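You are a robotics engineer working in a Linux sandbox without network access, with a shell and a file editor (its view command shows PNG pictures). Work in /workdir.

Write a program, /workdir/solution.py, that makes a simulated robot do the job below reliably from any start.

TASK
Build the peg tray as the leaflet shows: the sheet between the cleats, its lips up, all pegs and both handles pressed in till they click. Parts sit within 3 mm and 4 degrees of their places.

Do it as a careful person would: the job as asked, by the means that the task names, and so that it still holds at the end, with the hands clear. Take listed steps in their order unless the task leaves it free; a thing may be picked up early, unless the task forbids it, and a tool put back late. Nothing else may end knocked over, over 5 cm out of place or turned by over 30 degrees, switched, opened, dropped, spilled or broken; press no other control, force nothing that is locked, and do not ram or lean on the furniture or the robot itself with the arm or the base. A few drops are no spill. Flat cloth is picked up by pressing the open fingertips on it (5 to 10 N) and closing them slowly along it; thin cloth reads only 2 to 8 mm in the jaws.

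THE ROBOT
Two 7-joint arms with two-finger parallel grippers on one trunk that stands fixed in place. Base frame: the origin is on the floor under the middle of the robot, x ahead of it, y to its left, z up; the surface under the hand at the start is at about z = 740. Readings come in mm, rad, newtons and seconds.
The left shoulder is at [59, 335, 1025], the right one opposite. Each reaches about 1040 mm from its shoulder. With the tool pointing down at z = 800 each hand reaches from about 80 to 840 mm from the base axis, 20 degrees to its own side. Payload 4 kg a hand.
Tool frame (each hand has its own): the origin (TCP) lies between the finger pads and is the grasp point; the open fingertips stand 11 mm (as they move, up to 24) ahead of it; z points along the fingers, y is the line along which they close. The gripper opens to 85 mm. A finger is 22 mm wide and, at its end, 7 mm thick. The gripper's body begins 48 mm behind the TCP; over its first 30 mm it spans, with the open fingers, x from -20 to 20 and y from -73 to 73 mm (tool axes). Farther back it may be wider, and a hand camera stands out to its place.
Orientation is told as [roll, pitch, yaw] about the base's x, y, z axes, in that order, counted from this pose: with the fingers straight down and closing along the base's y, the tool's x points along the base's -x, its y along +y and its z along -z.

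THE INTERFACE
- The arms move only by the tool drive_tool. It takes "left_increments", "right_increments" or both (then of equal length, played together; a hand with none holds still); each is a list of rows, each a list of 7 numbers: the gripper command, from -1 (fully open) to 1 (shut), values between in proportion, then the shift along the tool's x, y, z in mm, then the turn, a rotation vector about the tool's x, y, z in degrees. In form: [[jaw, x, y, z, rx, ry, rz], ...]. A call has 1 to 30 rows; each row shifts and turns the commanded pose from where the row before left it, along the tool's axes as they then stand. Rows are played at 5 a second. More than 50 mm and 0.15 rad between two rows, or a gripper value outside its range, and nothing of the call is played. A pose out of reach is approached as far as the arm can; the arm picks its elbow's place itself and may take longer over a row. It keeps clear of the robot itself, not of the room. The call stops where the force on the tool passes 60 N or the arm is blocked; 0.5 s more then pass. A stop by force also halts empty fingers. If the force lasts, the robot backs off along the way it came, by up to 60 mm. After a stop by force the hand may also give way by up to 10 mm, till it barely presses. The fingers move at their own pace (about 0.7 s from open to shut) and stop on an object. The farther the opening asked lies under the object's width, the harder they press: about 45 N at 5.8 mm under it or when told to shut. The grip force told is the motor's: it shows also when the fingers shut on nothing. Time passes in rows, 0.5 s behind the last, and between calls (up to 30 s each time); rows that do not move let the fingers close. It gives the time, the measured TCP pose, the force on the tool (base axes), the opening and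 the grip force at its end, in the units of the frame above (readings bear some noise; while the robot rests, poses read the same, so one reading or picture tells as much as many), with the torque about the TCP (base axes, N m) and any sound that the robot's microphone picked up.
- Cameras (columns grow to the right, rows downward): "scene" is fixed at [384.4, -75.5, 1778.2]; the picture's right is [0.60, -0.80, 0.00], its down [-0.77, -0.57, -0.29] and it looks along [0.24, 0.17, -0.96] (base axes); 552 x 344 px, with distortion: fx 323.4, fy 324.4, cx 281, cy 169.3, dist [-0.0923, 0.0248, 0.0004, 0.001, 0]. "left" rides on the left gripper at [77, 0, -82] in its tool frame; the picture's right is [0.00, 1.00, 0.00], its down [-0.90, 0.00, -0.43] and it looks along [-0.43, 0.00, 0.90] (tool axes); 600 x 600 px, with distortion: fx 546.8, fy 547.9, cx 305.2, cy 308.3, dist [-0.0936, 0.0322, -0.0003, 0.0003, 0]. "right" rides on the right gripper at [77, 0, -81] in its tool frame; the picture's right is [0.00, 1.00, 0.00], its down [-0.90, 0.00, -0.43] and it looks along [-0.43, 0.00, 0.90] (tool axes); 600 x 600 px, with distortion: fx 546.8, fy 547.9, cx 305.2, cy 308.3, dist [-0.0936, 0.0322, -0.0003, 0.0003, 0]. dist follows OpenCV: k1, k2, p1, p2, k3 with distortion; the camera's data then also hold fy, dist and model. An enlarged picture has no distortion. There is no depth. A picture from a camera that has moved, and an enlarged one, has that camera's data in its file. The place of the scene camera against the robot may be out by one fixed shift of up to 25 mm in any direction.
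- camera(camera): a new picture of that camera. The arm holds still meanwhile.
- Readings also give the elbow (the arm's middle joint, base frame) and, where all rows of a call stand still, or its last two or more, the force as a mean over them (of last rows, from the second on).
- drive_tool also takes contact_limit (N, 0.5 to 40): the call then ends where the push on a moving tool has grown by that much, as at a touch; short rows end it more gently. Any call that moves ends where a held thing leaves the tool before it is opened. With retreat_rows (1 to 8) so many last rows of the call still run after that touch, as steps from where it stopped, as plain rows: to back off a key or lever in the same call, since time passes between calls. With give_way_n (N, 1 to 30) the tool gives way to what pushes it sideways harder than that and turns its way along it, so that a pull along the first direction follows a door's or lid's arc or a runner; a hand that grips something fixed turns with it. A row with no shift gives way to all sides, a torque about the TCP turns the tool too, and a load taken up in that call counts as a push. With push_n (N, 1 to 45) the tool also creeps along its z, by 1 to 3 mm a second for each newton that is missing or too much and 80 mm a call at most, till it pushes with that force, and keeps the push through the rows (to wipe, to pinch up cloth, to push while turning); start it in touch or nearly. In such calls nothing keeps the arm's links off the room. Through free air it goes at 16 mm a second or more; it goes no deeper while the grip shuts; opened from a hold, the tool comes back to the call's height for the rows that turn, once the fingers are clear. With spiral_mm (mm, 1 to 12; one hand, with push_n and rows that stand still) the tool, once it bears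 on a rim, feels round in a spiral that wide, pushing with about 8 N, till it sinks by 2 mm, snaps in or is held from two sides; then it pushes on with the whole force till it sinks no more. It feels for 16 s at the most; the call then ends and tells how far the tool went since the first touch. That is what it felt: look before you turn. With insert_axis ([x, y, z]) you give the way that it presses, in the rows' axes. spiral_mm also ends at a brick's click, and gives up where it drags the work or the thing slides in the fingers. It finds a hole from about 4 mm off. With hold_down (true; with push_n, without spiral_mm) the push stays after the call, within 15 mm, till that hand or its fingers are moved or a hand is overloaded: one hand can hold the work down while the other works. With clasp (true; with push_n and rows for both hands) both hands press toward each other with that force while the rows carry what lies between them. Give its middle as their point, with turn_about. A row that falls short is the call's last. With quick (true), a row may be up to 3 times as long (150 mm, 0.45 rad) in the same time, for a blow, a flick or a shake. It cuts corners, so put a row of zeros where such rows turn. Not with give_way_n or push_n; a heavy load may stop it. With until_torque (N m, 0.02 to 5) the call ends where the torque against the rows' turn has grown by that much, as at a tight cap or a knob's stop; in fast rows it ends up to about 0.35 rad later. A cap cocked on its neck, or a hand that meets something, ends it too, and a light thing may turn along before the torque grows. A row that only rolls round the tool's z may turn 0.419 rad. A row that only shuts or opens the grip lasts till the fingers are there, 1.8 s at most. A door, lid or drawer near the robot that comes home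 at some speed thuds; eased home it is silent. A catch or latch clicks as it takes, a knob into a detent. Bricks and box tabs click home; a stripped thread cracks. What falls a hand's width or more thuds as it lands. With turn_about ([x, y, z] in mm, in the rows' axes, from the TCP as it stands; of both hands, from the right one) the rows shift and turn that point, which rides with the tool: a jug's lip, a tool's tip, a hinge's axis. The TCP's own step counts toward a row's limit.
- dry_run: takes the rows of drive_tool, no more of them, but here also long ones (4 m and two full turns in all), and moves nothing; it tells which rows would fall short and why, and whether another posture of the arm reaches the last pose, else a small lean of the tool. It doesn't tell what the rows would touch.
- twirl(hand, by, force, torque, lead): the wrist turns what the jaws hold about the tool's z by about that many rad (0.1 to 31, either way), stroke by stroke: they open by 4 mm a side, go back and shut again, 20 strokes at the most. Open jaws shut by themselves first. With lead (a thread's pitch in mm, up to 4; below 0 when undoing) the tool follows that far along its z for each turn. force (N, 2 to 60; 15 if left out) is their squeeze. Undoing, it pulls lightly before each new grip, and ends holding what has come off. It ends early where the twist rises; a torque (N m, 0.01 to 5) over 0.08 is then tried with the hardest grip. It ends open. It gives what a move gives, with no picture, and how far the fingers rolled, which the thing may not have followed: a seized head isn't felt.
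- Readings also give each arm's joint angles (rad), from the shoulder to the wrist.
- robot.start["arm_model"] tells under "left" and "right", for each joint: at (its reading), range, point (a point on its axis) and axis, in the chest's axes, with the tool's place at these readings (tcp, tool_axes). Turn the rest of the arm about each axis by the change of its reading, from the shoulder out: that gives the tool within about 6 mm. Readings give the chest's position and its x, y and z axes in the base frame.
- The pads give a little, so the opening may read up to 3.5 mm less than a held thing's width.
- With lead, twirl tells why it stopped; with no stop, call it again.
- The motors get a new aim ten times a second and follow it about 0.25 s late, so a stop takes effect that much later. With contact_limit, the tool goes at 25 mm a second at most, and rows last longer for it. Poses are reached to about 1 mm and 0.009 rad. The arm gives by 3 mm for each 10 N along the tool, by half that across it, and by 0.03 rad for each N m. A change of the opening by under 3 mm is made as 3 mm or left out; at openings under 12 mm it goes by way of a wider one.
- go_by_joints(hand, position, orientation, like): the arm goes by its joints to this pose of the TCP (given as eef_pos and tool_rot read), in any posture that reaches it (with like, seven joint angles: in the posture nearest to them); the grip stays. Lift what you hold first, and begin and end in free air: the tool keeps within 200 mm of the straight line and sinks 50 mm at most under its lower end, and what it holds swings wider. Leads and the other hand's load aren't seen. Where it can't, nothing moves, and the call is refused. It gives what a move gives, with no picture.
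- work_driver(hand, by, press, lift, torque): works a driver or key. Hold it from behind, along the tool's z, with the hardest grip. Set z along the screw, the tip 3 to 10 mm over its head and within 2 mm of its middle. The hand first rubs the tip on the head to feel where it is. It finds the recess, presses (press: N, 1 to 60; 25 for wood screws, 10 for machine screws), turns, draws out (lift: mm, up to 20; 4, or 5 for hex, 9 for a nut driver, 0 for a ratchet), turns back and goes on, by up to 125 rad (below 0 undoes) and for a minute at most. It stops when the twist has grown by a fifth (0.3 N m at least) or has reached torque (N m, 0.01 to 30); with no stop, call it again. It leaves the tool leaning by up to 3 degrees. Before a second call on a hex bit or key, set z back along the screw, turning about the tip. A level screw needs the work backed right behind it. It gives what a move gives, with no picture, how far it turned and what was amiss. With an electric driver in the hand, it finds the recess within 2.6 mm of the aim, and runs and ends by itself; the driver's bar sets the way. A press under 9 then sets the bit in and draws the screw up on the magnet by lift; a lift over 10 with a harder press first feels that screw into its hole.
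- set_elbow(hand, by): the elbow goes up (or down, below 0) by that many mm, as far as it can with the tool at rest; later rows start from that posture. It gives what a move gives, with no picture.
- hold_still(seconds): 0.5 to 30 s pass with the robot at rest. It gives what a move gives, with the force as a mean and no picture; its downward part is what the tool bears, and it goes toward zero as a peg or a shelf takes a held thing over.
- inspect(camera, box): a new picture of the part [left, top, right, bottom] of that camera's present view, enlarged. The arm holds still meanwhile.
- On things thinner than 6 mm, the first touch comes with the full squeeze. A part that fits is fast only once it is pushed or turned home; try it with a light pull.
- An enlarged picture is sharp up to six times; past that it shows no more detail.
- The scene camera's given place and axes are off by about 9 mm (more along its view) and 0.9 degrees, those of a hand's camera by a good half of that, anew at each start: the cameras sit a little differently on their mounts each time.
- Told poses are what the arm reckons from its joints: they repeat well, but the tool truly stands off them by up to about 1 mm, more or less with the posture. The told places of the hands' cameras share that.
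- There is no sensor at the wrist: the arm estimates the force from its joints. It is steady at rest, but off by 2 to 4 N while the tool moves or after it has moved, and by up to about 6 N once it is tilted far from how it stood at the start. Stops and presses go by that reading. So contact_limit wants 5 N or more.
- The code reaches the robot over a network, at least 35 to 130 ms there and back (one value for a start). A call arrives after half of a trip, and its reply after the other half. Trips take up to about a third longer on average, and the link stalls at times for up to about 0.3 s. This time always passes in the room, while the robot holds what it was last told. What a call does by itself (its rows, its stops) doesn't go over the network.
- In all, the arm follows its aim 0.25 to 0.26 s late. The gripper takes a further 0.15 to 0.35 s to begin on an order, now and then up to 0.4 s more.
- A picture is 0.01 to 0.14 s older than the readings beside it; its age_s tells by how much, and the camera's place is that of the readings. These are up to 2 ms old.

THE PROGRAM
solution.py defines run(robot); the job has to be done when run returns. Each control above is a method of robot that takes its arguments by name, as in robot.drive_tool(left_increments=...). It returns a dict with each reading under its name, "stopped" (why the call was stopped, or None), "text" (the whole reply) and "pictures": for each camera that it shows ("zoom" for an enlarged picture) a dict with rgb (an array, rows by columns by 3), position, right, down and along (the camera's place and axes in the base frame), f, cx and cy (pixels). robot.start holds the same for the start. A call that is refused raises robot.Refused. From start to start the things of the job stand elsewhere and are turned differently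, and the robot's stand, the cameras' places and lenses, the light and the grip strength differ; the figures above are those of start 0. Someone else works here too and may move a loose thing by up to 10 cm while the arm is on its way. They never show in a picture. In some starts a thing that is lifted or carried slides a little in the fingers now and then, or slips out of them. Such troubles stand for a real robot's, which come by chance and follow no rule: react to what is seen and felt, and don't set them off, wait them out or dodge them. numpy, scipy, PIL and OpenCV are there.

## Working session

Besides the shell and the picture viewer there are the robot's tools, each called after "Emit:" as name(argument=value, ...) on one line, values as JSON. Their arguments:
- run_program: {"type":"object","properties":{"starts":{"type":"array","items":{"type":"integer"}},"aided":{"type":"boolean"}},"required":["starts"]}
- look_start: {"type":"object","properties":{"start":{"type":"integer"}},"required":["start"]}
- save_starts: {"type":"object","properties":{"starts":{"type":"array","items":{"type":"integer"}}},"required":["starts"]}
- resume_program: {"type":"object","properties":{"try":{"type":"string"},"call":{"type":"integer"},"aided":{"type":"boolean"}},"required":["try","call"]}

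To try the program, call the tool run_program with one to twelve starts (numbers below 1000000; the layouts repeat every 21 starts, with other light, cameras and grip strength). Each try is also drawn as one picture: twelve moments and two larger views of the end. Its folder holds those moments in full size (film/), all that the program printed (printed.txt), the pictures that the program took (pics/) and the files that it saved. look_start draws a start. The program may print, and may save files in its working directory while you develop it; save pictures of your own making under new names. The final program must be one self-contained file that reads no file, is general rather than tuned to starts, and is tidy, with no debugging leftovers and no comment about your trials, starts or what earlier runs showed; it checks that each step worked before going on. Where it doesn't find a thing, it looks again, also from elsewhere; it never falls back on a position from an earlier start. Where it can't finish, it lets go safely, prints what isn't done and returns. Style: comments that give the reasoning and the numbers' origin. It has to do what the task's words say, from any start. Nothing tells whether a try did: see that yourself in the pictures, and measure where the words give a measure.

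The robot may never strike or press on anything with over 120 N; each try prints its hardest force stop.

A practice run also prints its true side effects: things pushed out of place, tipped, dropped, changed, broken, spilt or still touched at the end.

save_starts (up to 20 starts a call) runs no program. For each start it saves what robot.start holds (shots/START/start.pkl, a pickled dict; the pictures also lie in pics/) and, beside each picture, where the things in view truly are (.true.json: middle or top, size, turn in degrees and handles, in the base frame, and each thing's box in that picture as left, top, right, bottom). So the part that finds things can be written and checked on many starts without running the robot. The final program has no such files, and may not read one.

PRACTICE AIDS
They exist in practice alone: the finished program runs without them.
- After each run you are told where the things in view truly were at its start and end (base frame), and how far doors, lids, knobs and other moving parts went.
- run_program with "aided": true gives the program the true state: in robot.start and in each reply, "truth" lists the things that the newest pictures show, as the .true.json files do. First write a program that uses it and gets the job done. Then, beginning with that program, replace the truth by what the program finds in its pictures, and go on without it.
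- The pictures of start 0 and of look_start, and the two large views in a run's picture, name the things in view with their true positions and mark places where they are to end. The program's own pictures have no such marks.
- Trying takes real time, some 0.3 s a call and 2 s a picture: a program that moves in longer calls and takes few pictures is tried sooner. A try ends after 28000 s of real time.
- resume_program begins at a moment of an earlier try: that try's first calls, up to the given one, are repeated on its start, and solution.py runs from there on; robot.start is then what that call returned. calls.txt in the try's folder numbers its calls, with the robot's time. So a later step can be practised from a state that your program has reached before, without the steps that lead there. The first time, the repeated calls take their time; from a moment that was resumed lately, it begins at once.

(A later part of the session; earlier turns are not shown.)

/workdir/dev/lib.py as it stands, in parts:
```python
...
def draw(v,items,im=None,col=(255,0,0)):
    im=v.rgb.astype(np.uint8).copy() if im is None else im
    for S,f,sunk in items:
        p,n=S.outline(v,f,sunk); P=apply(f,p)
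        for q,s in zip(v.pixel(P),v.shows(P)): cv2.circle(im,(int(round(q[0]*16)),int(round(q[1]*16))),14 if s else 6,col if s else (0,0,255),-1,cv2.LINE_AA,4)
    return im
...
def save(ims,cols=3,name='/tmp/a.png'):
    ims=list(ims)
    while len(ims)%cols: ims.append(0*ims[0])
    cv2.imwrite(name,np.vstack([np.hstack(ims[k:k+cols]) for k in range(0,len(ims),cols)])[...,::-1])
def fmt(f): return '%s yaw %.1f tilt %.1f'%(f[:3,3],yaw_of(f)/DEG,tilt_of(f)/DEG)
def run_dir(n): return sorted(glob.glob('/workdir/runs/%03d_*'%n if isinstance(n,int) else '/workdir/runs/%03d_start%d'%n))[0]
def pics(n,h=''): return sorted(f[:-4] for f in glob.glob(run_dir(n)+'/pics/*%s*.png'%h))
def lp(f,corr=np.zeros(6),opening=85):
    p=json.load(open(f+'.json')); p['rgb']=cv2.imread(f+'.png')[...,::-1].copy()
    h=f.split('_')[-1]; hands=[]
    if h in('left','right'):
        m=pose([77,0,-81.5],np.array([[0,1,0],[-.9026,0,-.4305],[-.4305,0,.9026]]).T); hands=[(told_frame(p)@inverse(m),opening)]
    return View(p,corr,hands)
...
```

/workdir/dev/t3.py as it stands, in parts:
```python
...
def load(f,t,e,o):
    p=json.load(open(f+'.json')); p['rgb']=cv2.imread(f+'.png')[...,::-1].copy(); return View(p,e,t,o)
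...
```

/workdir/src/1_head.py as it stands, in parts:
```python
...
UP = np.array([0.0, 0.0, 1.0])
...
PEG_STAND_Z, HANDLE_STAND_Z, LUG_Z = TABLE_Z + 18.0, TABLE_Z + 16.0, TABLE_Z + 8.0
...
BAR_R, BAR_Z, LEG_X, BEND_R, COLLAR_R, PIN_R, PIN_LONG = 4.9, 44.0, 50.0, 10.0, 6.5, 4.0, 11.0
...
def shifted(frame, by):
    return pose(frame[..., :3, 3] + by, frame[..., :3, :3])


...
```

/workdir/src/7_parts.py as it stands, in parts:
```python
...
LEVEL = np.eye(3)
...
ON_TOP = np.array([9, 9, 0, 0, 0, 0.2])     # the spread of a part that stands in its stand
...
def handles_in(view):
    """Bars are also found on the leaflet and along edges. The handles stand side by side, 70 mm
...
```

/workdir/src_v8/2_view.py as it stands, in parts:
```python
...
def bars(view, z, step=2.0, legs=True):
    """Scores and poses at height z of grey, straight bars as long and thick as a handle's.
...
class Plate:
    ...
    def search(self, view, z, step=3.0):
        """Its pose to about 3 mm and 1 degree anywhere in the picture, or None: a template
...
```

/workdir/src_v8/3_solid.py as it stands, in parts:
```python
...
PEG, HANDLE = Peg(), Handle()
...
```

```bash
cd /workdir; grep -n -B9 -A8 "blocked" runs/050_start71/log.txt | cut -c1-330 | head -50; echo; sed -n '/^PART 7/,$p' runs/050_start77/log.txt | cut -c1-260 | head -60
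```

```text
37-NOHOLE
38-REFUSED it found no way there; nothing moved
39-   view right heading 93 <[828.4   8.1 887.7] y144.1 t38.4> [0.215, 1.134, -0.159, 0.681, -0.387, 0.852, -0.686] 322.70
40-NOHOLE
41-REFUSED it found no way there; nothing moved
42-   view right heading 33 <[721.7  62.  888.5] y-17.9 t38.6> [0.646, 1.049, 0.754, 1.058, 1.754, -1.131, -0.009] 330.30
43-NOHOLE
44-   ORBIT right 20.00 <[770.1  25.2 888.6] y2.1 t38.6>
45-NOHOLE
46:      NOTE [178 drive_tool 353.5] stopped in row 6 (left hand): the arm was blocked; the commanded pose is now the measured one
47:   STOPPED l 353.50 <[839.1 180.5 795.9] y168.0 t18.0> aim-err [0. 0. 0.] F [2.0, -0.7, -8.0] o 25.30 ['stops so far: 1', 'stopped in row 6 (left hand): the arm was blocked; the commanded pose is now the measured one']
48:SETBACK peg the left arm was stopped: stopped in row 6 (left hand): the arm was blocked; the commanded pose is now the measured one 178 
49-      MOVED [187] tray board [729. 173. 756.] [729. 172. 750.] -22.00
50-hints 1.79 [844.48 178.82] 1.78 [843.81 179.4 ] 0.79 [839.86 179.65] 0.78 [841.24 179.69] 0.73 [ 786.82 -203.74] 0.71 [ 628.78 -229.55]
51-   view left heading 19 <[719.3 136.4 910.9] y18.6 t8.5> [0.03, 1.131, -1.089, 0.778, 1.058, 1.503, 2.112] 407.70
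52-   view left heading -51 <[762.4 281.2 911.1] y-51.4 t8.4> [0.262, 1.119, 0.995, 0.641, -0.991, 1.571, -1.984] 420.30
53-studied peg <[841.5 178.8 761.5] y160.1 t3.3> tilt 3.33 mark 0.72 3
54-   #2 true-found [-0.33  0.14 -0.04] tilt 1 
55-TAMPED left <[840.1 178.9 802.5] y-101.3 t18.0> True 13.1/1,-0,0 9.9/1,-1,1 7.2/1,-1,2 4.2/1,-1,2 3.3/-0,-1,5 3.1/1,-1,7 2.9/1,-1,9 2.2/1,-1,11 0.3/0,-1,12*
56-PART 2 223 458.90

PART 7 305 524.10
plan left stop 0 cost 1.79 true True hold <[ 0.  -4.3 53.6] y0.0 t24.0> pick <[744.7  77.7 809.6] y-173.1 t24.0> put <[846.1 197.7 809.6] y-83.3 t24.0> goal tilt 0.00
refit <[742.   77.5 756. ] y-173.2 t0.0> 0.58
SETBACK handle the jaws shut to 0.0 mm instead of 7.8 to 11.8 322 
hints 1.07 [736.16 -27.14] 1.04 [ 455.72 -197.27] 1.02 [736.   -29.66] 1.01 [751.21 -64.09] 1.00 [639.87 263.9 ] 1.00 [644.4  264.45]
   view right heading -26 <[617.6  28.2 920.7] y-25.5 t8.6> [0.319, 1.087, -1.056, 0.833, 1.03, 1.543, 1.676] 615.00
   view right heading 74 <[ 701.9 -153.7  920.5] y74.5 t8.5> [0.468, 0.981, 0.77, 0.846, -0.764, 1.466, -1.745] 625.70
studied handle <[748.7 -17.1 794.6] y-179.8 t19.5> tilt 160.52 mark 0.42 3
   #8 true-found [-8.74  8.45 -1.66] tilt 0 WRONG
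   view right heading -81 <[434.1 -67.9 905.1] y-80.8 t8.4> [0.255, 0.656, -0.714, 1.599, 0.567, 1.187, 0.59] 647.10
   view right heading 119 <[ 519.8 -312.   904.6] y119.0 t8.3> [-0.052, 0.548, -0.007, 1.606, -0.138, 1.068, -0.948] 652.30
studied handle <[ 434.1 -197.1  777. ] y-127.8 t21.2> tilt 158.79 mark 0.18 3
   #9 true-found [300.81 116.73  15.74] tilt 0 WRONG
   view right heading -29 <[635.5  -2.3 904.6] y-28.9 t8.6> [0.258, 1.096, -1.03, 0.867, 1.018, 1.501, 1.656] 674.70
   view right heading 71 <[ 709.4 -188.9  904.5] y71.2 t8.6> [0.428, 0.995, 0.785, 0.887, -0.789, 1.433, -1.723] 685.30
studied handle <[747.2 -33.  749.8] y0.4 t43.7> tilt 43.66 mark 0.24 3
   #10 true-found [-7.35 31.16 11.47] tilt 0 WRONG
   view left heading -107 <[677.7 388.4 923.4] y-107.2 t8.5> [-0.117, 0.897, 0.124, 0.859, -0.23, 1.461, -1.038] 709.70
   view left heading 93 <[647.1 133.9 923.4] y93.1 t8.4> [0.162, 0.979, -0.663, 0.845, 0.653, 1.55, 0.864] 716.00
studied handle <[636.8 253.5 720.2] y6.6 t14.8> tilt 14.85 mark 0.38 3
   #11 true-found [ 103.61 -273.4    36.47] tilt 0 WRONG
hints 1.14 [743.08  74.42] 1.08 [737.97 -29.61] 1.01 [646.2  263.99] 1.00 [743.74 275.93] 0.97 [748.08  -8.49] 0.94 [739.86 -85.04]
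   view left heading -71 <[700.8 197.3 950.7] y-71.0 t8.3> [0.4, 0.922, 0.733, 0.852, -0.705, 1.494, -1.765] 769.90
   view left heading 29 <[628.9  10.8 951.5] y28.9 t8.6> [0.236, 1.093, -1.218, 0.822, 1.14, 1.651, 1.651] 780.50
studied handle <[742.4  77.2 750.2] y6.8 t1.3> tilt 1.33 mark 0.34 3
   #12 true-found [ -2.85 -92.38   5.79] tilt 0 WRONG
   view left heading -75 <[710.2 401.8 923.8] y-75.2 t8.4> [-0.005, 0.949, 0.513, 0.81, -0.56, 1.473, -1.443] 804.60
   view left heading 55 <[669.4 169.7 923.1] y54.9 t8.3> [-0.058, 1.084, -1.18, 0.96, 1.1, 1.592, 1.382] 813.60
studied handle <[737.3 305.3 730.6] y6.9 t37.2> tilt 37.23 mark 0.42 3
   #13 true-found [   1.31 -308.86   29.27] tilt 0 WRONG
   view right heading -15 <[621.2  24.8 920.1] y-14.9 t8.4> [0.286, 1.089, -1.087, 0.86, 1.044, 1.522, 1.855] 844.80
   view right heading 65 <[ 694.2 -127.6  920.3] y65.2 t8.4> [0.536, 0.967, 0.791, 0.892, -0.768, 1.426, -1.934] 856.50
studied handle <[739.7 -14.2 756.3] y0.2 t0.4> tilt 0.39 mark 0.65 3
   #14 true-found [ 0.33 -0.66 -0.26] tilt 0 
   view right heading -40 <[639.   -1.9 904.1] y-40.2 t8.5> [0.276, 1.145, -1.115, 0.792, 1.107, 1.587, 1.471] 883.70
   view right heading 70 <[ 696.  -208.4  904.4] y69.9 t8.6> [0.428, 0.951, 0.78, 0.986, -0.771, 1.391, -1.686] 893.70
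studied handle <[739.5 -84.1 756.1] y0.2 t0.4> tilt 0.40 mark 0.65 3
   #15 true-found [ 0.48 -0.75 -0.09] tilt 0 
plan left stop 0 cost 2.38 true True hold <[ 4.2 -8.1 62.1] y2.6 t26.7> pick <[735.2 -76.5 818.3] y-177.3 t26.4> put <[842.8 192.9 818.1] y-80.7 t26.7> goal tilt 0.00
refit <[736.3 -85.  756.1] y180.0 t0.4> 0.60
grasped 10.10 27.50 [0.  2.7 0.9]
lifts [30 36 42 48 54 54 54 54 52 46 46 45 45 45 39 33 27 22 22 22 21 20 15 15 15 15 15 14  8  2  0]
REFUSED it found no way there; nothing moved
   view right heading 14 <[582.7 114.3 983.3] y-11.1 t26.6> [0.173, 0.944, -1.229, 1.239, 1.126, 1.11, 1.606] 955.80
   view right heading 74 <[773.8  -9.3 945.9] y98.8 t26.3> [0.524, 0.986, 0.555, 0.761, -0.754, 1.122, -1.487] 965.50
watched 2 mark 0.62 in seat <[-4.   1.2 26.1] y0.2 t1.4> slid <[-5.   0.9  0.4] y0.3 t1.2> SLID
   #16 true-found [ 0.03 -1.58 -0.1 ] tilt 1 1.37 
pressed True 11.3/-1,3,1 8.4/-0,2,3 5.5/1,1,2 2.5/-0,2,1 1.7/-0,1,4 1.7/-2,2,7 1.5/-3,2,9 1.4/-2,2,12 1.3/-1,2,14 0.2/-2,4,16* at <[-0.   1.6  0.2] y-0.2 t1.1>
PART 8 452 994.40
plan right stop 0 cost 0.88 true True hold <[-2.2  0.  54.3] y-180.0 t12.0> pick <[736.6 -14.4 810.3] y-179.6 t12.0> put <[538.8 159.1 810.3] y-83.3 t12.0> goal tilt 0.00
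refit <[736.9 -14.5 756. ] y0.2 t0.0> 0.55
grasped 9.70 28.30 [2.  2.7 0.8]
lifts [ 2  2  2  2  2  1  0  0  4 10 16 22 22 22 22 23 23 23 22 22 22 21 21 19 13 13 13 13 13 13 13 15 15 15 15 15 15  9  3]
REFUSED it found no way there; nothing moved
   view left heading 0 <[378.5 160.5 911.4] y-0.2 t20.5> [-0.307, 0.419, -1.25, 2.255, 1.047, 0.789, 1.492] 1045.80
   view left heading -80 <[499.9 374.8 949.6] y-80.3 t20.3> [-0.227, 0.442, 0.169, 1.688, -0.463, 1.141, -1.136] 1054.30
watched 2 mark 0.67 in seat <[ 3.   1.4 25.4] y0.7 t0.1> slid <[3.3 0.3 0.1] y0.5 t0.3> 
   #17 true-found [ 0.25 -0.23 -0.44] tilt 0 0.14 
pressed True 10.9/2,2,1 7.8/2,2,1 4.8/2,1,2 1.5/2,1,1 1.3/1,1,6 1.4/1,1,8 1.2/1,0,11 1.2/1,0,14 0.0/0,1,16* at <[ 0.7 -1.5  0. ] y0.2 t1.0>
DONE True 1085.80 {'go_by_joints': [49, 340.8], 'drive_tool': [347, 911.0], 'camera': [46, 93.0], 'dry_run': [9, 10.8], 'inspect': [45, 73.5], 'hold_still': [1, 7.1]} 242.09
```

```bash
cd /workdir; sed -n '/^PART 1/,/^PART 2/p' runs/050_start71/log.txt | cut -c1-330 | head -14; grep -n "^PART 1" runs/050_start56/log.txt; ls runs/050_start56/pics | grep png | sed -n 20,45p | tr '\n' ' '; cat dev/lib.py | head -60
```

```text
PART 1 124 236.50
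plan left stop 0 cost 1.44 true True hold <[ 2.   0.  26.5] y0.0 t20.0> pick <[ 652.5 -101.   784.5] y140.1 t20.0> put <[847.  181.4 784.5] y168.1 t20.0> goal tilt 0.00
refit <[ 655.1 -102.6  758. ] y140.1 t0.0> 0.95
grasped 25.60 23.70 [ 0.8 -2.2  0.3]
lifts [ 2  2  2  2  1  0  0  0  0  0  3  9 15 15 15 15 14  8  2  0  0  0  0  0  0]
own 0.58 <[-0.3  0.   0. ] y0.0 t0.0>
   #1 true-believed [-0.76  0.46 -0.41] tilt 0
pressed False 11.9/0,-2,-0 10.6/1,-2,2 9.5/1,-2,4 4.8/0,-1,4 4.7/-4,-1,7 3.7/-3,-0,9 3.1/-4,-0,12 2.6/-4,-0,13 -0.1/-4,-0,14 -0.1/-4,-1,16 -0.2/-3,-1,19 -0.2/-5,-0,21 -0.3/-6,0,24 at <[ 0.   0.1 -0.3] y0.3 t1.0>
   view right heading -7 <[627.2 190.3 935.7] y-32.1 t26.3> [0.543, 1.059, -0.878, 0.833, 1.082, 1.171, 1.347] 315.90
      MOVED [166] tray board [738. 173. 750.] [733. 173. 757.] -22.00
NOHOLE
REFUSED it found no way there; nothing moved
   view right heading 93 <[828.4   8.1 887.7] y144.1 t38.4> [0.215, 1.134, -0.159, 0.681, -0.387, 0.852, -0.686] 322.70
NOHOLE
18:PART 1 102 205.00
050_left.png 061_scene.png 069_left.png 072_left.png 074_left.png 078_left.png 095_right.png 108_right.png 111_right.png 120_left.png 122_left.png 126_right.png 131_left.png 133_zoom.png 148_zoom.png 169_left.png 171_zoom.png 185_zoom.png 206_left.png 208_zoom.png 222_zoom.png 245_left.png 247_zoom.png 261_zoom.png 283_left.png 285_zoom.png import pickle,json,time,sys,glob,os
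for _f in sorted(glob.glob('/workdir/src/[1-8]*.py')): exec(compile(open(_f).read(),_f,'exec'))
np.set_printoptions(precision=2,suppress=True,linewidth=200)
def dbg(*a): print(*[fmt(x) if isinstance(x,np.ndarray) and x.shape==(4,4) else x for x in a])
def tool(s,h): return pose(s[h+'_eef_pos'],Rotation.from_euler('xyz',s[h+'_tool_rot']).as_matrix()@POINTING_DOWN)
def mkview(d):
    f=d['frame']; v=View(dict(rgb=d['rgb'],position=f[:3,3],right=f[:3,0],down=f[:3,1],along=f[:3,2],f=d['focal'][0],fy=d['focal'][1],cx=d['centre'][0],cy=d['centre'][1],dist=d['lens']),hands=d['hands']); return v
def kept(f):
    d=pickle.load(open(f,'rb')); d['views']=[mkview(v) for v in d['views']]; d['kind']=PEG if d['kind']=='peg' else HANDLE; return d
def draw(v,items,im=None,col=(255,0,0)):
    im=v.rgb.astype(np.uint8).copy() if im is None else im
    for S,f,sunk in items:
        p,n=S.outline(v,f,sunk); P=apply(f,p)
        for q,s in zip(v.pixel(P),v.shows(P)): cv2.circle(im,(int(round(q[0]*16)),int(round(q[1]*16))),14 if s else 6,col if s else (0,0,255),-1,cv2.LINE_AA,4)
    return im
def dots(v,P,im=None,col=(0,255,0)):
    im=v.rgb.astype(np.uint8).copy() if im is None else im
    for q in v.pixel(P): cv2.circle(im,(int(round(q[0]*16)),int(round(q[1]*16))),12,col,-1,cv2.LINE_AA,4)
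    return im
def save(ims,cols=3,name='/tmp/a.png'):
    ims=list(ims)
    while len(ims)%cols: ims.append(0*ims[0])
    cv2.imwrite(name,np.vstack([np.hstack(ims[k:k+cols]) for k in range(0,len(ims),cols)])[...,::-1])
def fmt(f): return '%s yaw %.1f tilt %.1f'%(f[:3,3],yaw_of(f)/DEG,tilt_of(f)/DEG)
def run_dir(n): return sorted(glob.glob('/workdir/runs/%03d_*'%n if isinstance(n,int) else '/workdir/runs/%03d_start%d'%n))[0]
def pics(n,h=''): return sorted(f[:-4] for f in glob.glob(run_dir(n)+'/pics/*%s*.png'%h))
def lp(f,corr=np.zeros(6),opening=85):
    p=json.load(open(f+'.json')); p['rgb']=cv2.imread(f+'.png')[...,::-1].copy()
    h=f.split('_')[-1]; hands=[]
    if h in('left','right'):
        m=pose([77,0,-81.5],np.array([[0,1,0],[-.9026,0,-.4305],[-.4305,0,.9026]]).T); hands=[(told_frame(p)@inverse(m),opening)]
    return View(p,corr,hands)
def sheetpics(fs,cols=4,size=400):
    ims=[]
    for f in fs:
        im=cv2.resize(cv2.imread(f+'.png')[...,::-1],(size,size),interpolation=cv2.INTER_AREA).copy(); cv2.putText(im,os.path.basename(f),(5,20),0,.6,(255,0,255),2); ims.append(im)
    save(ims,cols)

def tilt_of(frame): return np.arccos(np.clip(frame[2, 2], -1, 1))
```

```bash
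cd /workdir; cat src/3_solid.py
```

```text
def lathe(profile, at=(0, 0, 0)):
    """Points of a round, convex piece with this (radius, height) profile."""
    return np.concatenate([circle(48) * r + z * UP for r, z in profile]) + at


def rod(a, b):
    """Points of a piece of the handle's wire from a to b, with round ends."""
    ball = lathe([(BAR_R * np.cos(t), BAR_R * np.sin(t)) for t in np.linspace(-90, 90, 13) * DEG])
    return np.r_[ball + a, ball + b]


class Solid:
    """A peg or a handle: convex pieces whose outline is laid on the edges in pictures."""

    def __init__(self, body, pins, middle):
        self.body, self.pins, self.middle = body, pins, middle * UP
        self.points = np.concatenate(body + pins)[::3]

    def pivot(self, frame, axes=np.eye(3)):
        return pose(apply(frame, self.middle), axes)

    def outline(self, view, frame, sunk=False):
        """Points (own axes) where the line of sight grazes it, and the outline's normals there.
        The pins of a sunk part are in their holes."""
        hulls = []
        for piece in self.body + ([] if sunk else self.pins):
            px = view.pixel(apply(frame, piece))
            order = cv2.convexHull(px.astype(np.float32), returnPoints=False)[:, 0]
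            sides = np.roll(px[order], -1, 0) - px[order]
            hulls.append((piece[order], px[order], sides, unit(sides[:, ::-1] * [1, -1])))
        spacing = max(1.5 * view.scale(frame[:3, 3]), 2.0)
        points, normals = [], []
        for own, (corners, px, sides, outward) in enumerate(hulls):
            run = np.r_[0, np.cumsum(np.linalg.norm(sides, axis=1))]
            at = np.arange(0, run[-1], spacing)
            k = np.searchsorted(run, at, "right") - 1
            part = ((at - run[k]) / np.maximum(run[k + 1] - run[k], 1e-9))[:, None]
            here = px[k] + part * sides[k]
            free = np.ones(len(at), bool)
            for other, (_, px2, _, outward2) in enumerate(hulls):
                if other != own:
                    free &= (here @ outward2.T - (px2 * outward2).sum(1)).max(1) > -0.1
            points.append((corners[k] + part * (np.roll(corners, -1, 0)[k] - corners[k]))[free])
            normals.append(outward[k][free])
        return np.concatenate(points), np.concatenate(normals)

    def match(self, view, judge, frame, tries, sunk):
        """How well the outline that it has at frame lies on edges at each of these like poses."""
        points, normals = self.outline(view, frame, sunk)
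        some = slice(None, None, 1 + len(points) // 70)
        return judge(view.pixel(apply(tries, points[some])), normals[some])

    def search(self, views, frames, axes, spread, sunk=False):
        """The best fit and its mark, from rough poses that may be off by spread (along and about
        these axes, through its middle). Random tries close in; the worse half drops out each round."""
        chance = np.random.default_rng(0)
        runs = [(0, frame, frame, np.zeros(6)) for frame in frames] * max(1, 8 // len(frames))
        for shrink, slack in ((1, 2.5), (0.6, 2.0), (0.35, 1.5), (0.2, 1.0), (0.1, 0.7)):
            judges = [view.judge(apply(frames[0], self.middle), slack) for view in views]
            for k, (_, now, rough, x) in enumerate(runs):
                xs = np.vstack([x, x + shrink * chance.normal(size=(400, 6))])
                tries = swung(rough, self.pivot(rough, axes), xs * spread)
                scores = np.mean([self.match(*pair, now, tries, sunk) for pair in zip(views, judges)], 0)
                scores -= 0.003 * (xs ** 2).sum(1)      # of two like matches, the nearer one wins
                runs[k] = scores.max(), tries[scores.argmax()], rough, xs[scores.argmax()]
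            runs = sorted(runs, key=lambda run: -run[0])[:max(4, len(runs) // 2)]
        return max((self.fit(views, run[1], axes, spread, 0, sunk) for run in runs[:4]), key=lambda fit: fit[1])

    def fit(self, views, frame, axes, spread, reach=0.0, sunk=False):
        """The pose near frame that fits the outline, and a mark from 0 to 1 for the fit. It finds
        edges that are about 1 mm off, and reach mm more. Each view may also shift a little, as its
        camera's place is unsure; less than the 0.5 mm that it is, for a view's errors hang together."""
        pivot, x = self.pivot(frame, axes), np.zeros(6 + 2 * len(views))
        scales = [view.scale(frame[:3, 3]) for view in views]

        def placed(x):
            return swung(frame, pivot, x[:6] * spread)

        def pixels(x, k, points):
            return views[k].pixel(apply(placed(x), points)) + 0.1 * scales[k] * x[6 + 2 * k:8 + 2 * k]

        def misses(x):
            return np.concatenate([((pixels(x, k, points) - edge) * normals).sum(1)
                                   for k, points, normals, edge in matches])

        for first, window in ((True, 1.0), (False, 0.7), (False, 0.5)):
            matches, count = [], 0
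            for k, (view, scale) in enumerate(zip(views, scales)):
                points, normals = self.outline(view, placed(x), sunk)
                seen = view.shows(apply(placed(x), points))
                if seen.sum() < 8:
                    continue
                points, normals = points[seen], normals[seen]
                near = pixels(x, k, points)
                if first and reach:
                    some = slice(None, None, 1 + len(points) // 80)
                    near += view.best_shift(near[some], normals[some], reach * scale)
                edge, found = view.edges(near, normals, 1.5 + window * scale)
                # An edge is found to about 0.4 px, and the model is right to about 0.1 mm.
                matches.append((k, points[found], normals[found] / (0.4 + 0.1 * scale), edge[found]))
                count += len(points)
            if not matches:
                return frame, 0.0
            # Least squares, weighted anew each time so that stray edges count little.
            weight = np.ones(len(misses(x)))
            for _ in range(4):
                x = least_squares(lambda x: np.r_[misses(x) * weight, x], x, method="lm").x
                weight = 1 / np.sqrt(1 + (misses(x) / (1.2 if first else 0.7)) ** 2)
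        found = placed(x)
        # Half of the mark is for the colours along the outline, half for the share of it that lies on edges.
        likeness = [self.match(view, view.judge(apply(found, self.middle), 1.5), found, found[None], sunk)
                    for view in views]
        return found, (np.mean(likeness) + (abs(misses(x)) < 1.4).sum() / count) / 2


def holds_on(axes, angles, across, deep):
    """Tool poses that pinch a round piece across the y of these poses, with the fingers at these
    angles to their z and the piece so far across the pads and so deep in them; and their costs.
    A pad's corner reaches where its middle would put the fingertips on the ground, but holds less well."""
    touch = grid(across, deep)[:, [0, 2, 1]]
    tools = chained(axes, turned(1, angles), pose(axes=POINTING_DOWN), pose(touch * [-1, 0, 1] - FINGERTIP * UP))
    costs = 1.5 / touch[:, 2] + 1 / (11 - abs(touch[:, 0]))
    return tools, np.tile(costs, len(tools) // len(touch))


class Kind(Solid):
    """A sort of part, with the ways in which it can be held and can lie. Each sort gives:
    span: the width of an enlarged picture of it;  seen_at: its usual height over the ground;
    holes: those that it goes into;  twins: the turns that leave it looking the same;
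    rests: the ways in which it is laid down;  attitudes: those from which a fit is begun;
    astray, slide: the spreads of its pose where it is seen from afar, and in the jaws (y);
    candidates: what finds its like in a picture."""

    def __init__(self, *shape):
        super().__init__(*shape)
        self.holds, self.costs, self.widths = np.zeros((0, 4, 4)), np.zeros(0), np.zeros(0)
        self.true = np.zeros(0, bool)

    def add_holds(self, tools, costs, width, true=True):
        """Only in a true hold does the part keep the pose that it was taken in."""
        self.holds, self.costs = np.r_[self.holds, tools], np.r_[self.costs, costs]
        self.widths, self.true = np.r_[self.widths, [width] * len(costs)], np.r_[self.true, [true] * len(costs)]

    def lying_on(self, frames, z):
        return shifted(frames, (z - apply(frames, self.points)[..., 2].min(-1, keepdims=True)) * UP)


class Peg(Kind):
    name, count, pin_long, top, stand_z = "peg", 6, STEM_LONG, HEAD_TOP, PEG_STAND_Z
    span, seen_at = 120, 12
    holes = Plate([[0, 0, 0]], [SHEET_HOLE_R])
    twins = turned(2, steps(0, 350, 10))
    # It comes to rest on rim and stem, on the head's side, or on the dome.
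    rests = chained(turned(2, steps(0, 315, 45)), turned(1, np.array([58, 90, 127]) * DEG))
    attitudes = np.concatenate([chained(turned(2, steps(0, 359, 360 / count)[:count]), turned(1, tilt * DEG))
                                for tilt, count in ((0, 1), (30, 5), (58, 9), (90, 10), (127, 8), (158, 4), (180, 1))])
    astray, slide = np.array([4, 4, 7, 0.2, 0.2, 0.2]), np.array([3.5, 1.2, 4, 0.015, 0.12, 0])
    candidates = staticmethod(spots)

    def __init__(self):
        dome = [(HEAD_R * np.cos(t), HEAD_SIDE + (HEAD_TOP - HEAD_SIDE) * np.sin(t)) for t in steps(0, 90, 10)]
        stem = [(STEM_R, 0), (STEM_R, 1.5 - STEM_LONG), (STEM_R - 1.5, -STEM_LONG)]
        super().__init__([lathe([(HEAD_R, 0)] + dome)], [lathe(stem)], 8)
        self.add_holds(*holds_on(pose(6.5 * UP), steps(-180, 175, 5), (-5, 0, 5), (3, 4, 5.7, 9)), 2 * HEAD_R)
        # Against a wall the jaws can't straddle the head. Pinched aslant or end to end, it can be carried off.
        for slant in np.r_[steps(-90, -15, 15), steps(15, 90, 15)]:
            reach = self.points @ turned(0, slant)[:3, 1]
            ends = [self.points[side * reach > (side * reach).max() - 0.7].mean(0) for side in (-1, 1)]
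            pinch = pose(np.mean(ends, 0)) @ turned(0, slant)
            tools, costs = holds_on(pinch, steps(-180, 165, 15), (-5, 0, 5), (3.5, 9))
            self.add_holds(tools, costs + 1, round(np.ptp(reach)), False)


class Handle(Kind):
    name, count, pin_long, top, stand_z = "handle", 2, PIN_LONG, BAR_Z + BAR_R, HANDLE_STAND_Z
    span, seen_at = 190, 15
    holes = Plate(grid((-LEG_X, LEG_X), [0]), [HANDLE_HOLE_R] * 2)
    twins = turned(2, np.array([0, np.pi]))
    rests = chained(turned(2, steps(0, 330, 30)), turned(0, 92 * DEG))
    attitudes = chained(turned(1, steps(-14, 14, 14)), turned(0, steps(0, 340, 20)))
    astray, slide = np.array([7, 3, 12, 0.15, 0.12, 0.04]), np.array([4, 3, 4, 0.15, 0.08, 0.04])
    candidates = staticmethod(bars)

    def __init__(self):
        bend = [np.array([LEG_X - BEND_R + BEND_R * np.sin(t), 0, BAR_Z - BEND_R + BEND_R * np.cos(t)])
                for t in steps(0, 90, 22.5)] + [np.array([LEG_X, 0, BAR_R])]
        line = [p * [-1, 1, 1] for p in bend[::-1]] + bend
        feet = grid((-LEG_X, LEG_X), [0])
        pin = [(PIN_R, 0), (PIN_R, 1 - PIN_LONG), (PIN_R - 1, -PIN_LONG)]
        super().__init__([rod(a, b) for a, b in zip(line, line[1:])]
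                         + [lathe([(COLLAR_R, 0), (COLLAR_R, 3)], at) for at in feet],
                         [lathe(pin, at) for at in feet], BAR_Z)
        angles = np.r_[steps(-144, -36, 6), steps(36, 144, 6)]
        bar = chained(pose(BAR_Z * UP), turned(1, np.pi / 2), turned(2, steps(0, 354, 6)))
        self.add_holds(*holds_on(bar, angles, (-5, 0, 5), (3.2, 13)), 2 * BAR_R)
        # Lying flat, it can be stood up only by a leg. The rest of it has to keep off the open hand.
        leg = chained(pose([LEG_X, 0, 22]), turned(2, steps(0, 354, 6)))
        tools, costs = holds_on(leg, angles, (-6.5, 0, 6.5), (1.8, 3.2, 8))
        wire = np.concatenate([np.linspace(a, b, 1 + int(np.linalg.norm(a - b) / 3)) for a, b in zip(line, line[1:])]
                              + [at + 4 * circle(6) for at in feet])
        wire, free = apply(inverse(tools), wire), True
        for low, high in hand_boxes(2 * (BAR_R + JAW_ROOM)):
            free &= np.linalg.norm(wire - np.clip(wire, low, high), axis=-1).min(1) > BAR_R + 1.5
        self.add_holds(tools[free], costs[free] + 1, 2 * BAR_R)


PEG, HANDLE = Peg(), Handle()


# ---------------------------------------------------------------- the table

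def box_points(low, high, spacing, faces=1):
    """Points on a box's faces, or only on its edges, where two faces meet."""
    ticks = [np.linspace(a, b, 2 + int((b - a) / spacing)) for a, b in zip(low, high)]
    points = np.array(list(itertools.product(*ticks)))
    return points[((points == low) | (points == high)).sum(1) >= faces]


class Terrain:
    """What stands on the table, as heights over its plan."""
    STEP, CORNER, CELLS = 2.0, np.array([380, -600]), np.array([385, 800])     # a little more than the table

    def __init__(self):
        self.seen, self.bare = np.zeros((2, *self.CELLS[::-1]), bool)
        self.plan = np.stack(np.meshgrid(*map(np.arange, self.CELLS)), -1) * self.STEP + self.CORNER
        self.stands = np.zeros(self.seen.shape)     # about each stand, the height of its top
        self.height = self.barred = None

    def cells(self, points):
        """Rows and columns."""
        index = np.clip((points[..., :2] - self.CORNER) / self.STEP + 0.5, 0, self.CELLS - 1).astype(int)
        return index[..., 1], index[..., 0]

    def under(self, points, margin=0.0):
        """The cells under a convex thing, and within a margin of it."""
        mask = np.zeros(self.seen.shape, np.uint8)
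        around = np.stack(self.cells(points[:, None] + margin * circle(8))[::-1], -1)
        cv2.fillConvexPoly(mask, cv2.convexHull(around.reshape(-1, 2).astype(np.int32)), 1)
        return mask > 0

    def depth_in(self, cells):
        """How many mm each of these cells lies from their border."""
        return self.STEP * cv2.distanceTransform(cells.astype(np.uint8), cv2.DIST_L2, 5)

    def learn(self, view):
        """Where any view shows the table's green, nothing big stands."""
        points, colours, seen = view.from_above(TABLE_Z, self.STEP)
        self.seen[self.cells(points[seen])] = True
        self.bare[self.cells(points[seen & is_green(colours)])] = True

    def draw(self, board, parts):
        """Sets up the heights for the board with its sheet, and these (kind, pose) of parts."""
        def slab(half, z, y=0.0):
            return apply(board, grid((-half[0], half[0]), (y - half[1], y + half[1]), z))

        taken, tray = self.seen & ~self.bare, self.under(slab(BOARD_HALF, 0), 12)
        stands = binary_closing(taken & (self.stands > 0) & ~tray, np.ones((5, 5)))
        blocks = binary_dilation(binary_opening(stands, np.ones((13, 13))))     # a lug is 16 mm wide
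        self.height = np.where(stands, np.where(blocks, self.stands, LUG_Z), TABLE_Z)
        # The board, the cleats' ring, the sheet in it and its lips.
        for points in ([slab(BOARD_HALF, 0), slab(SHEET_HALF + 8, 4), slab(SHEET_HALF, SHEET_THICK)]
                       + [slab((SHEET_HALF[0], 1), 20, y) for y in (-LIP_Y, LIP_Y)]):
            self.height[self.under(points)] = points[0, 2]
        for kind, frame in parts:
            for points in (apply(frame, piece) for piece in kind.body):
                self.height = np.maximum(self.height, self.under(points) * points[:, 2].max())
        # Anything else that is wider than a part is the floor beyond the edge or, farther
        # back, the leaflet, whose face rises by 3 in 1 to 270 mm.
        self.barred = binary_opening(taken & ~tray & (self.stands == 0), np.ones((21, 21)))
        inside = self.depth_in(self.barred | ~self.seen)
        behind = self.barred & (self.plan[..., 0] > board[0, 3])
        self.height = np.maximum(self.height, behind * (TABLE_Z + np.minimum(3 * inside, 270)))

    def ground(self, points):
        """The height of the face that a part would lie on there; lips, cleats and parts are too narrow."""
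        return np.minimum(minimum_filter(self.height, 7), PEG_STAND_Z)[self.cells(points)]

    def clears(self, tools, width):
        """Where the hand can come along its fingers to these poses and shut on that width."""
        shut, wide = hand_boxes(width), hand_boxes(width + 2 * JAW_ROOM)
        left = np.arange(len(tools))
        for k, (low, high) in enumerate(zip(np.minimum(shut, wide)[:, 0], np.maximum(shut, wide)[:, 1])):
            # Fingers are tested along their edges; the big boxes more coarsely, with a wider berth.
            spacing, berth, faces = (4.5, 3, 2) if k < 4 else (16, 11, 1)
            height = maximum_filter(self.height, berth) + 1.1
            points = box_points(low, high, spacing, faces)
            for some in (points[points[:, 2] == high[2]], points, points[points[:, 2] == high[2]] - 40 * UP):
                placed = apply(tools[left], some)
                left = left[(placed[..., 2] > height[self.cells(placed)]).all(1)]
        return np.isin(np.arange(len(tools)), left)

    def lifts(self, tools, points):
        """How far each of these poses has to be raised for the points (tool axes) to pass 7 mm
        over all that lies within 12 mm of them."""
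        placed = apply(tools, points)
        return (maximum_filter(self.height, 13)[self.cells(placed)] + 7 - placed[..., 2]).max(1).clip(0)

    def free_spot(self, near):
        """A point with 100 mm of bare table all round it, or as much as can be had near that one."""
        room = self.depth_in(self.bare & (self.height == TABLE_Z))
        score = np.minimum(room, 100) - 0.15 * np.linalg.norm(self.plan - near, axis=-1)
        return np.r_[self.plan.reshape(-1, 2)[score.argmax()], TABLE_Z]
```

```bash
cd /workdir; export OMP_NUM_THREADS=1; sed -n '/^def spots/,$p' src/2_view.py; cat > /tmp/t1.py <<'E'
exec(open('/workdir/dev/lib.py').read())
ims=[]
for r,n in (((50,56),'126_right'),((50,77),None)):
    d=run_dir(r)
    if n is None:
        n=[p for p in pics(r,'right') if abs(json.load(open(p+'.json'))['along'][2])>0.97 and json.load(open(p+'.json'))['position'][1]<0][0]
    else: n=d+'/pics/'+n
    v=lp(n); print(n,v.eye)
    hs=handles_in(v); print([fmt(h) for h in hs])
    for s,b in bars(v, HANDLE_STAND_Z + BAR_Z, legs=False)[:8]:
        f,m=HANDLE.search([v],[shifted(b,-BAR_Z*UP)]*4,LEVEL,0.4*ON_TOP,True); print('  %.2f'%s,fmt(b),'->',fmt(f),'%.2f'%m)
    ims.append(draw(v,[(HANDLE,h,True) for h in hs]))
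save(ims,2)
E
python3 /tmp/t1.py
```

```text
def spots(view, z, step=2.0):
    """Scores and poses at height z of grey spots as big as a peg's head, which is about
    as round from the side as from above."""
    points, colours, seen = view.from_above(z, step)
    # The head's radius is 13 mm; its colours are taken 4 mm inside its edge and 3 mm outside.
    edges = np.sort([parting(beside(colours, step, 8.5 * way), beside(colours, step, 16 * way))
                     for way in circle(16)], 0)
    score = edges[2:10].mean(0) * seen * is_metal(colours)      # a spot has an edge all round, but for its stem
    return [(score.flat[k], pose(points.reshape(-1, 3)[k])) for k in peaks(score, 0.3, 8, 20)]


def bars(view, z, step=2.0, legs=True):
    """Scores and poses at height z of grey, straight bars as long and thick as a handle's.
    Lips and edges look much the same, so two legs to one side add to the score."""
    points, colours, seen = view.from_above(z, step)
    yaws, ridges, fits = steps(0, 177, 3), [], []
    for yaw in yaws:
        left, right = (beside(colours, step, side * turn(yaw * UP)[:, 1]) for side in (-8.5, 8.5))
        ridges.append(np.minimum(parting(colours, left), parting(colours, right)).astype(np.float32))

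    def along(ridge, yaw, xs, ys):
        return np.mean([beside(ridge, step, at) for at in grid(xs, ys) @ turn(yaw * UP).T], 0)

    for yaw, ridge, crossing in zip(yaws, ridges, np.roll(ridges, len(yaws) // 2, 0)):
        fits.append(along(ridge, yaw, range(-44, 45, 4), [0]))
        if legs:
            ends = [[along(crossing, yaw, [x], side * np.arange(14, 40, 5)) for x in (-LEG_X, LEG_X)]
                    for side in (-1, 1)]
            fits[-1] += 0.5 * np.min(ends, 1).max(0)
    best, score = np.argmax(fits, 0), np.max(fits, 0) * seen
    return [(score.flat[k], upright(*points.reshape(-1, 3)[k], yaws[best.flat[k]])) for k in peaks(score, 0.4, 10, 20)]


def rim(view, frame, hole, radius, reach):
    """The pixel of a hole's middle, sought within reach mm of its place in frame; or None."""
    ring = circle(40)
    middle = apply(frame, hole)
    seen = view.shows(apply(frame, hole + radius * ring))
    if seen.mean() < 0.7:
        return None
    ring = ring[seen]
    pixels = view.pixel(apply(frame, hole + radius * ring))
    along = view.pixel(apply(frame, hole + radius * ring + 0.1 * np.cross(UP, ring))) - pixels
    normals = unit(along[:, ::-1] * [1, -1])
    scale = view.scale(middle)
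    shift = view.best_shift(pixels, normals, reach * scale)
    edge, found = view.edges(pixels + shift, normals, 1.5 + 0.4 * scale)
    if found.sum() < 24:    # 60 % of the ring, which a stain or a shadow seldom follows
        return None
    # The fit gives the ring's shift, and how much wider than the model it looks.
    off, lines = ((edge - pixels) * normals).sum(1)[found], np.c_[normals, np.ones(len(ring))][found]
    fit = least_squares(lambda x: lines @ x - off, [*shift, 0], loss="cauchy", f_scale=0.3)
    if (abs(fit.fun) < 0.5 + 0.1 * scale).sum() < 24 or abs(fit.x[2]) > 0.7 + 0.4 * scale:
        return None
    return view.pixel(middle) + fit.x[:2]


# How far each of a pose's six numbers may stray in a fit: free, or held.
FLAT = np.array([50, 50, 1e-3, 1e-6, 1e-6, 0.1])
ANY_HEIGHT = np.array([50, 50, 5, 1e-6, 1e-6, 0.1])
NEARLY_FLAT = np.array([50, 50, 5, 0.013, 0.013, 1.0])
LOOSE = np.array([50, 50, 50, 1.0, 1.0, 1.0])


class Plate:
    """A flat thing that is known by the colour along its border and by its holes."""

    def __init__(self, holes, radii, half=None, border=None, own_colour=None):
        self.holes, self.radii = np.array(holes, float), np.array(radii)
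        self.half, self.border, self.own_colour = half, border, own_colour

    def search(self, view, z, step=3.0):
        """Its pose to about 3 mm and 1 degree anywhere in the picture, or None: a template
        asks for its own colour just inside the outline and for another just outside."""
        points, colours, seen = view.from_above(z, step)
        # Unseen places don't vote; the margin keeps the picture's edge from being mirrored.
        votes = np.pad(np.where(self.own_colour(colours), 1, -1) * seen, 70)
        around, mean = patch_means(votes, step, np.hypot(*self.half) + 26)
        best = (0.45, None)     # 1 is a full match, half of the outline in sight gives 0.5
        for yaw in steps(0, 178, 2):
            out = abs(around @ turn(yaw * UP)[:2, :2]) - self.half
            inside = (out.max(-1) < 0) & (out > -self.border).any(-1)
            outside = (out.max(-1) > 0) & (out.max(-1) < 18)
            match = (mean(inside) - mean(outside))[70:-70, 70:-70] / 2
            if match.max() > best[0]:
                best = (match.max(), upright(*points.reshape(-1, 3)[match.argmax()], yaw))
        return best[1]

    def sightings(self, view, frame, reach):
        """Hole numbers with the pixels at which these holes are seen."""
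        found = {i: rim(view, frame, hole, radius, reach)
                 for i, (hole, radius) in enumerate(zip(self.holes, self.radii))}
        return {i: px for i, px in found.items() if px is not None}

    def measure(self, view, frame, reach=3, freedom=FLAT, least=2):
        """The pose fitted to the holes near frame's, with the holes used; or (None, {})."""
        seen = self.sightings(view, frame, reach)
        while len(seen) >= least:
            holes, pixels = self.holes[list(seen)], np.array(list(seen.values()))
            fit = least_squares(
                lambda x: np.r_[(view.pixel(apply(nudged(frame, x * freedom), holes)) - pixels).ravel(), x],
                np.zeros(6), method="lm")
            fitted = nudged(frame, fit.x * freedom)
            miss = np.hypot(*fit.fun[:-6].reshape(-1, 2).T) / view.scale(fitted[:3, 3])
            # A hole that misses by more than 1 % of the holes' span, and a share of the reach, is a false one.
            if miss.max() < 0.15 * reach + 0.01 * np.ptp(holes, axis=0).max():
                return fitted, seen
            del seen[list(seen)[miss.argmax()]]
        return None, {}


# The sheet leaves 28 mm at the board's ends bare, and 10 along its sides.
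BOARD = Plate(np.r_[PEG_HOLES, HANDLE_HOLES], [PEG_HOLE_R] * 6 + [HANDLE_HOLE_R] * 4,
              BOARD_HALF, np.array([24, 8]), is_yellow)
SHEET = Plate(PEG_HOLES, [SHEET_HOLE_R] * 6, SHEET_HALF, np.array([30, 30]), is_grey)
BOARD_ENDS = Plate(HANDLE_HOLES, [HANDLE_HOLE_R] * 4)
/workdir/runs/050_start56/pics/126_right [ 642.5 -117.8 1159.4]
['[741.65 -13.99 756.  ] yaw -0.2 tilt 0.0', '[739.61 -85.54 756.  ] yaw 0.5 tilt 0.0']
  0.88 [736.87 -83.9  800.  ] yaw 0.0 tilt 0.0 -> [739.6  -85.53 756.  ] yaw 0.5 tilt 0.0 0.61
  0.80 [738.87 -11.9  800.  ] yaw 0.0 tilt 0.0 -> [741.65 -13.99 756.  ] yaw -0.2 tilt 0.0 0.52
  0.73 [646.87  68.1  800.  ] yaw 6.0 tilt 0.0 -> [651.63  62.53 756.  ] yaw 6.5 tilt 0.0 0.52
  0.70 [734.87  78.1  800.  ] yaw 6.0 tilt 0.0 -> [741.07  72.76 756.  ] yaw 6.5 tilt 0.0 0.52
  0.64 [470.87 -97.9  800.  ] yaw 60.0 tilt 0.0 -> [ 471.37 -100.32  756.  ] yaw 69.1 tilt 0.0 0.30
  0.63 [ 492.87 -107.9   800.  ] yaw 90.0 tilt 0.0 -> [ 495.45 -103.44  756.  ] yaw 89.9 tilt 0.0 0.36
  0.61 [452.87 -49.9  800.  ] yaw 165.0 tilt 0.0 -> [446.59 -42.64 756.  ] yaw 167.2 tilt 0.0 0.24
  0.48 [582.87 -15.9  800.  ] yaw 21.0 tilt 0.0 -> [585.87 -14.84 756.  ] yaw 19.8 tilt 0.0 0.20
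/workdir/runs/050_start77/pics/006_right [ 689.2 -178.9 1179.4]
['[741.93 -95.8  756.  ] yaw 1.4 tilt 0.0', '[742.64 -26.71 756.  ] yaw 1.1 tilt 0.0']
  0.85 [743.69 -92.83 800.  ] yaw 0.0 tilt 0.0 -> [741.93 -95.8  756.  ] yaw 1.4 tilt 0.0 0.54
  0.80 [741.69 -24.83 800.  ] yaw 0.0 tilt 0.0 -> [742.62 -26.71 756.  ] yaw 1.1 tilt 0.0 0.52
  0.78 [737.69 -56.83 800.  ] yaw 0.0 tilt 0.0 -> [736.13 -57.71 756.  ] yaw -1.7 tilt 0.0 0.37
  0.73 [ 513.69 -144.83  800.  ] yaw 90.0 tilt 0.0 -> [ 510.59 -150.42  756.  ] yaw 90.0 tilt 0.0 0.39
  0.69 [581.69 -74.83 800.  ] yaw 168.0 tilt 0.0 -> [580.06 -73.44 756.  ] yaw 166.9 tilt 0.0 0.36
  0.64 [ 727.69 -116.83  800.  ] yaw 0.0 tilt 0.0 -> [ 736.59 -121.56  756.  ] yaw 0.3 tilt 0.0 0.48
  0.61 [629.69 -70.83 800.  ] yaw 90.0 tilt 0.0 -> [630.96 -73.72 756.  ] yaw 90.2 tilt 0.0 0.52
  0.58 [ 617.69 -108.83  800.  ] yaw 60.0 tilt 0.0 -> [617.51 -99.92 756.  ] yaw 63.7 tilt 0.0 0.31
```

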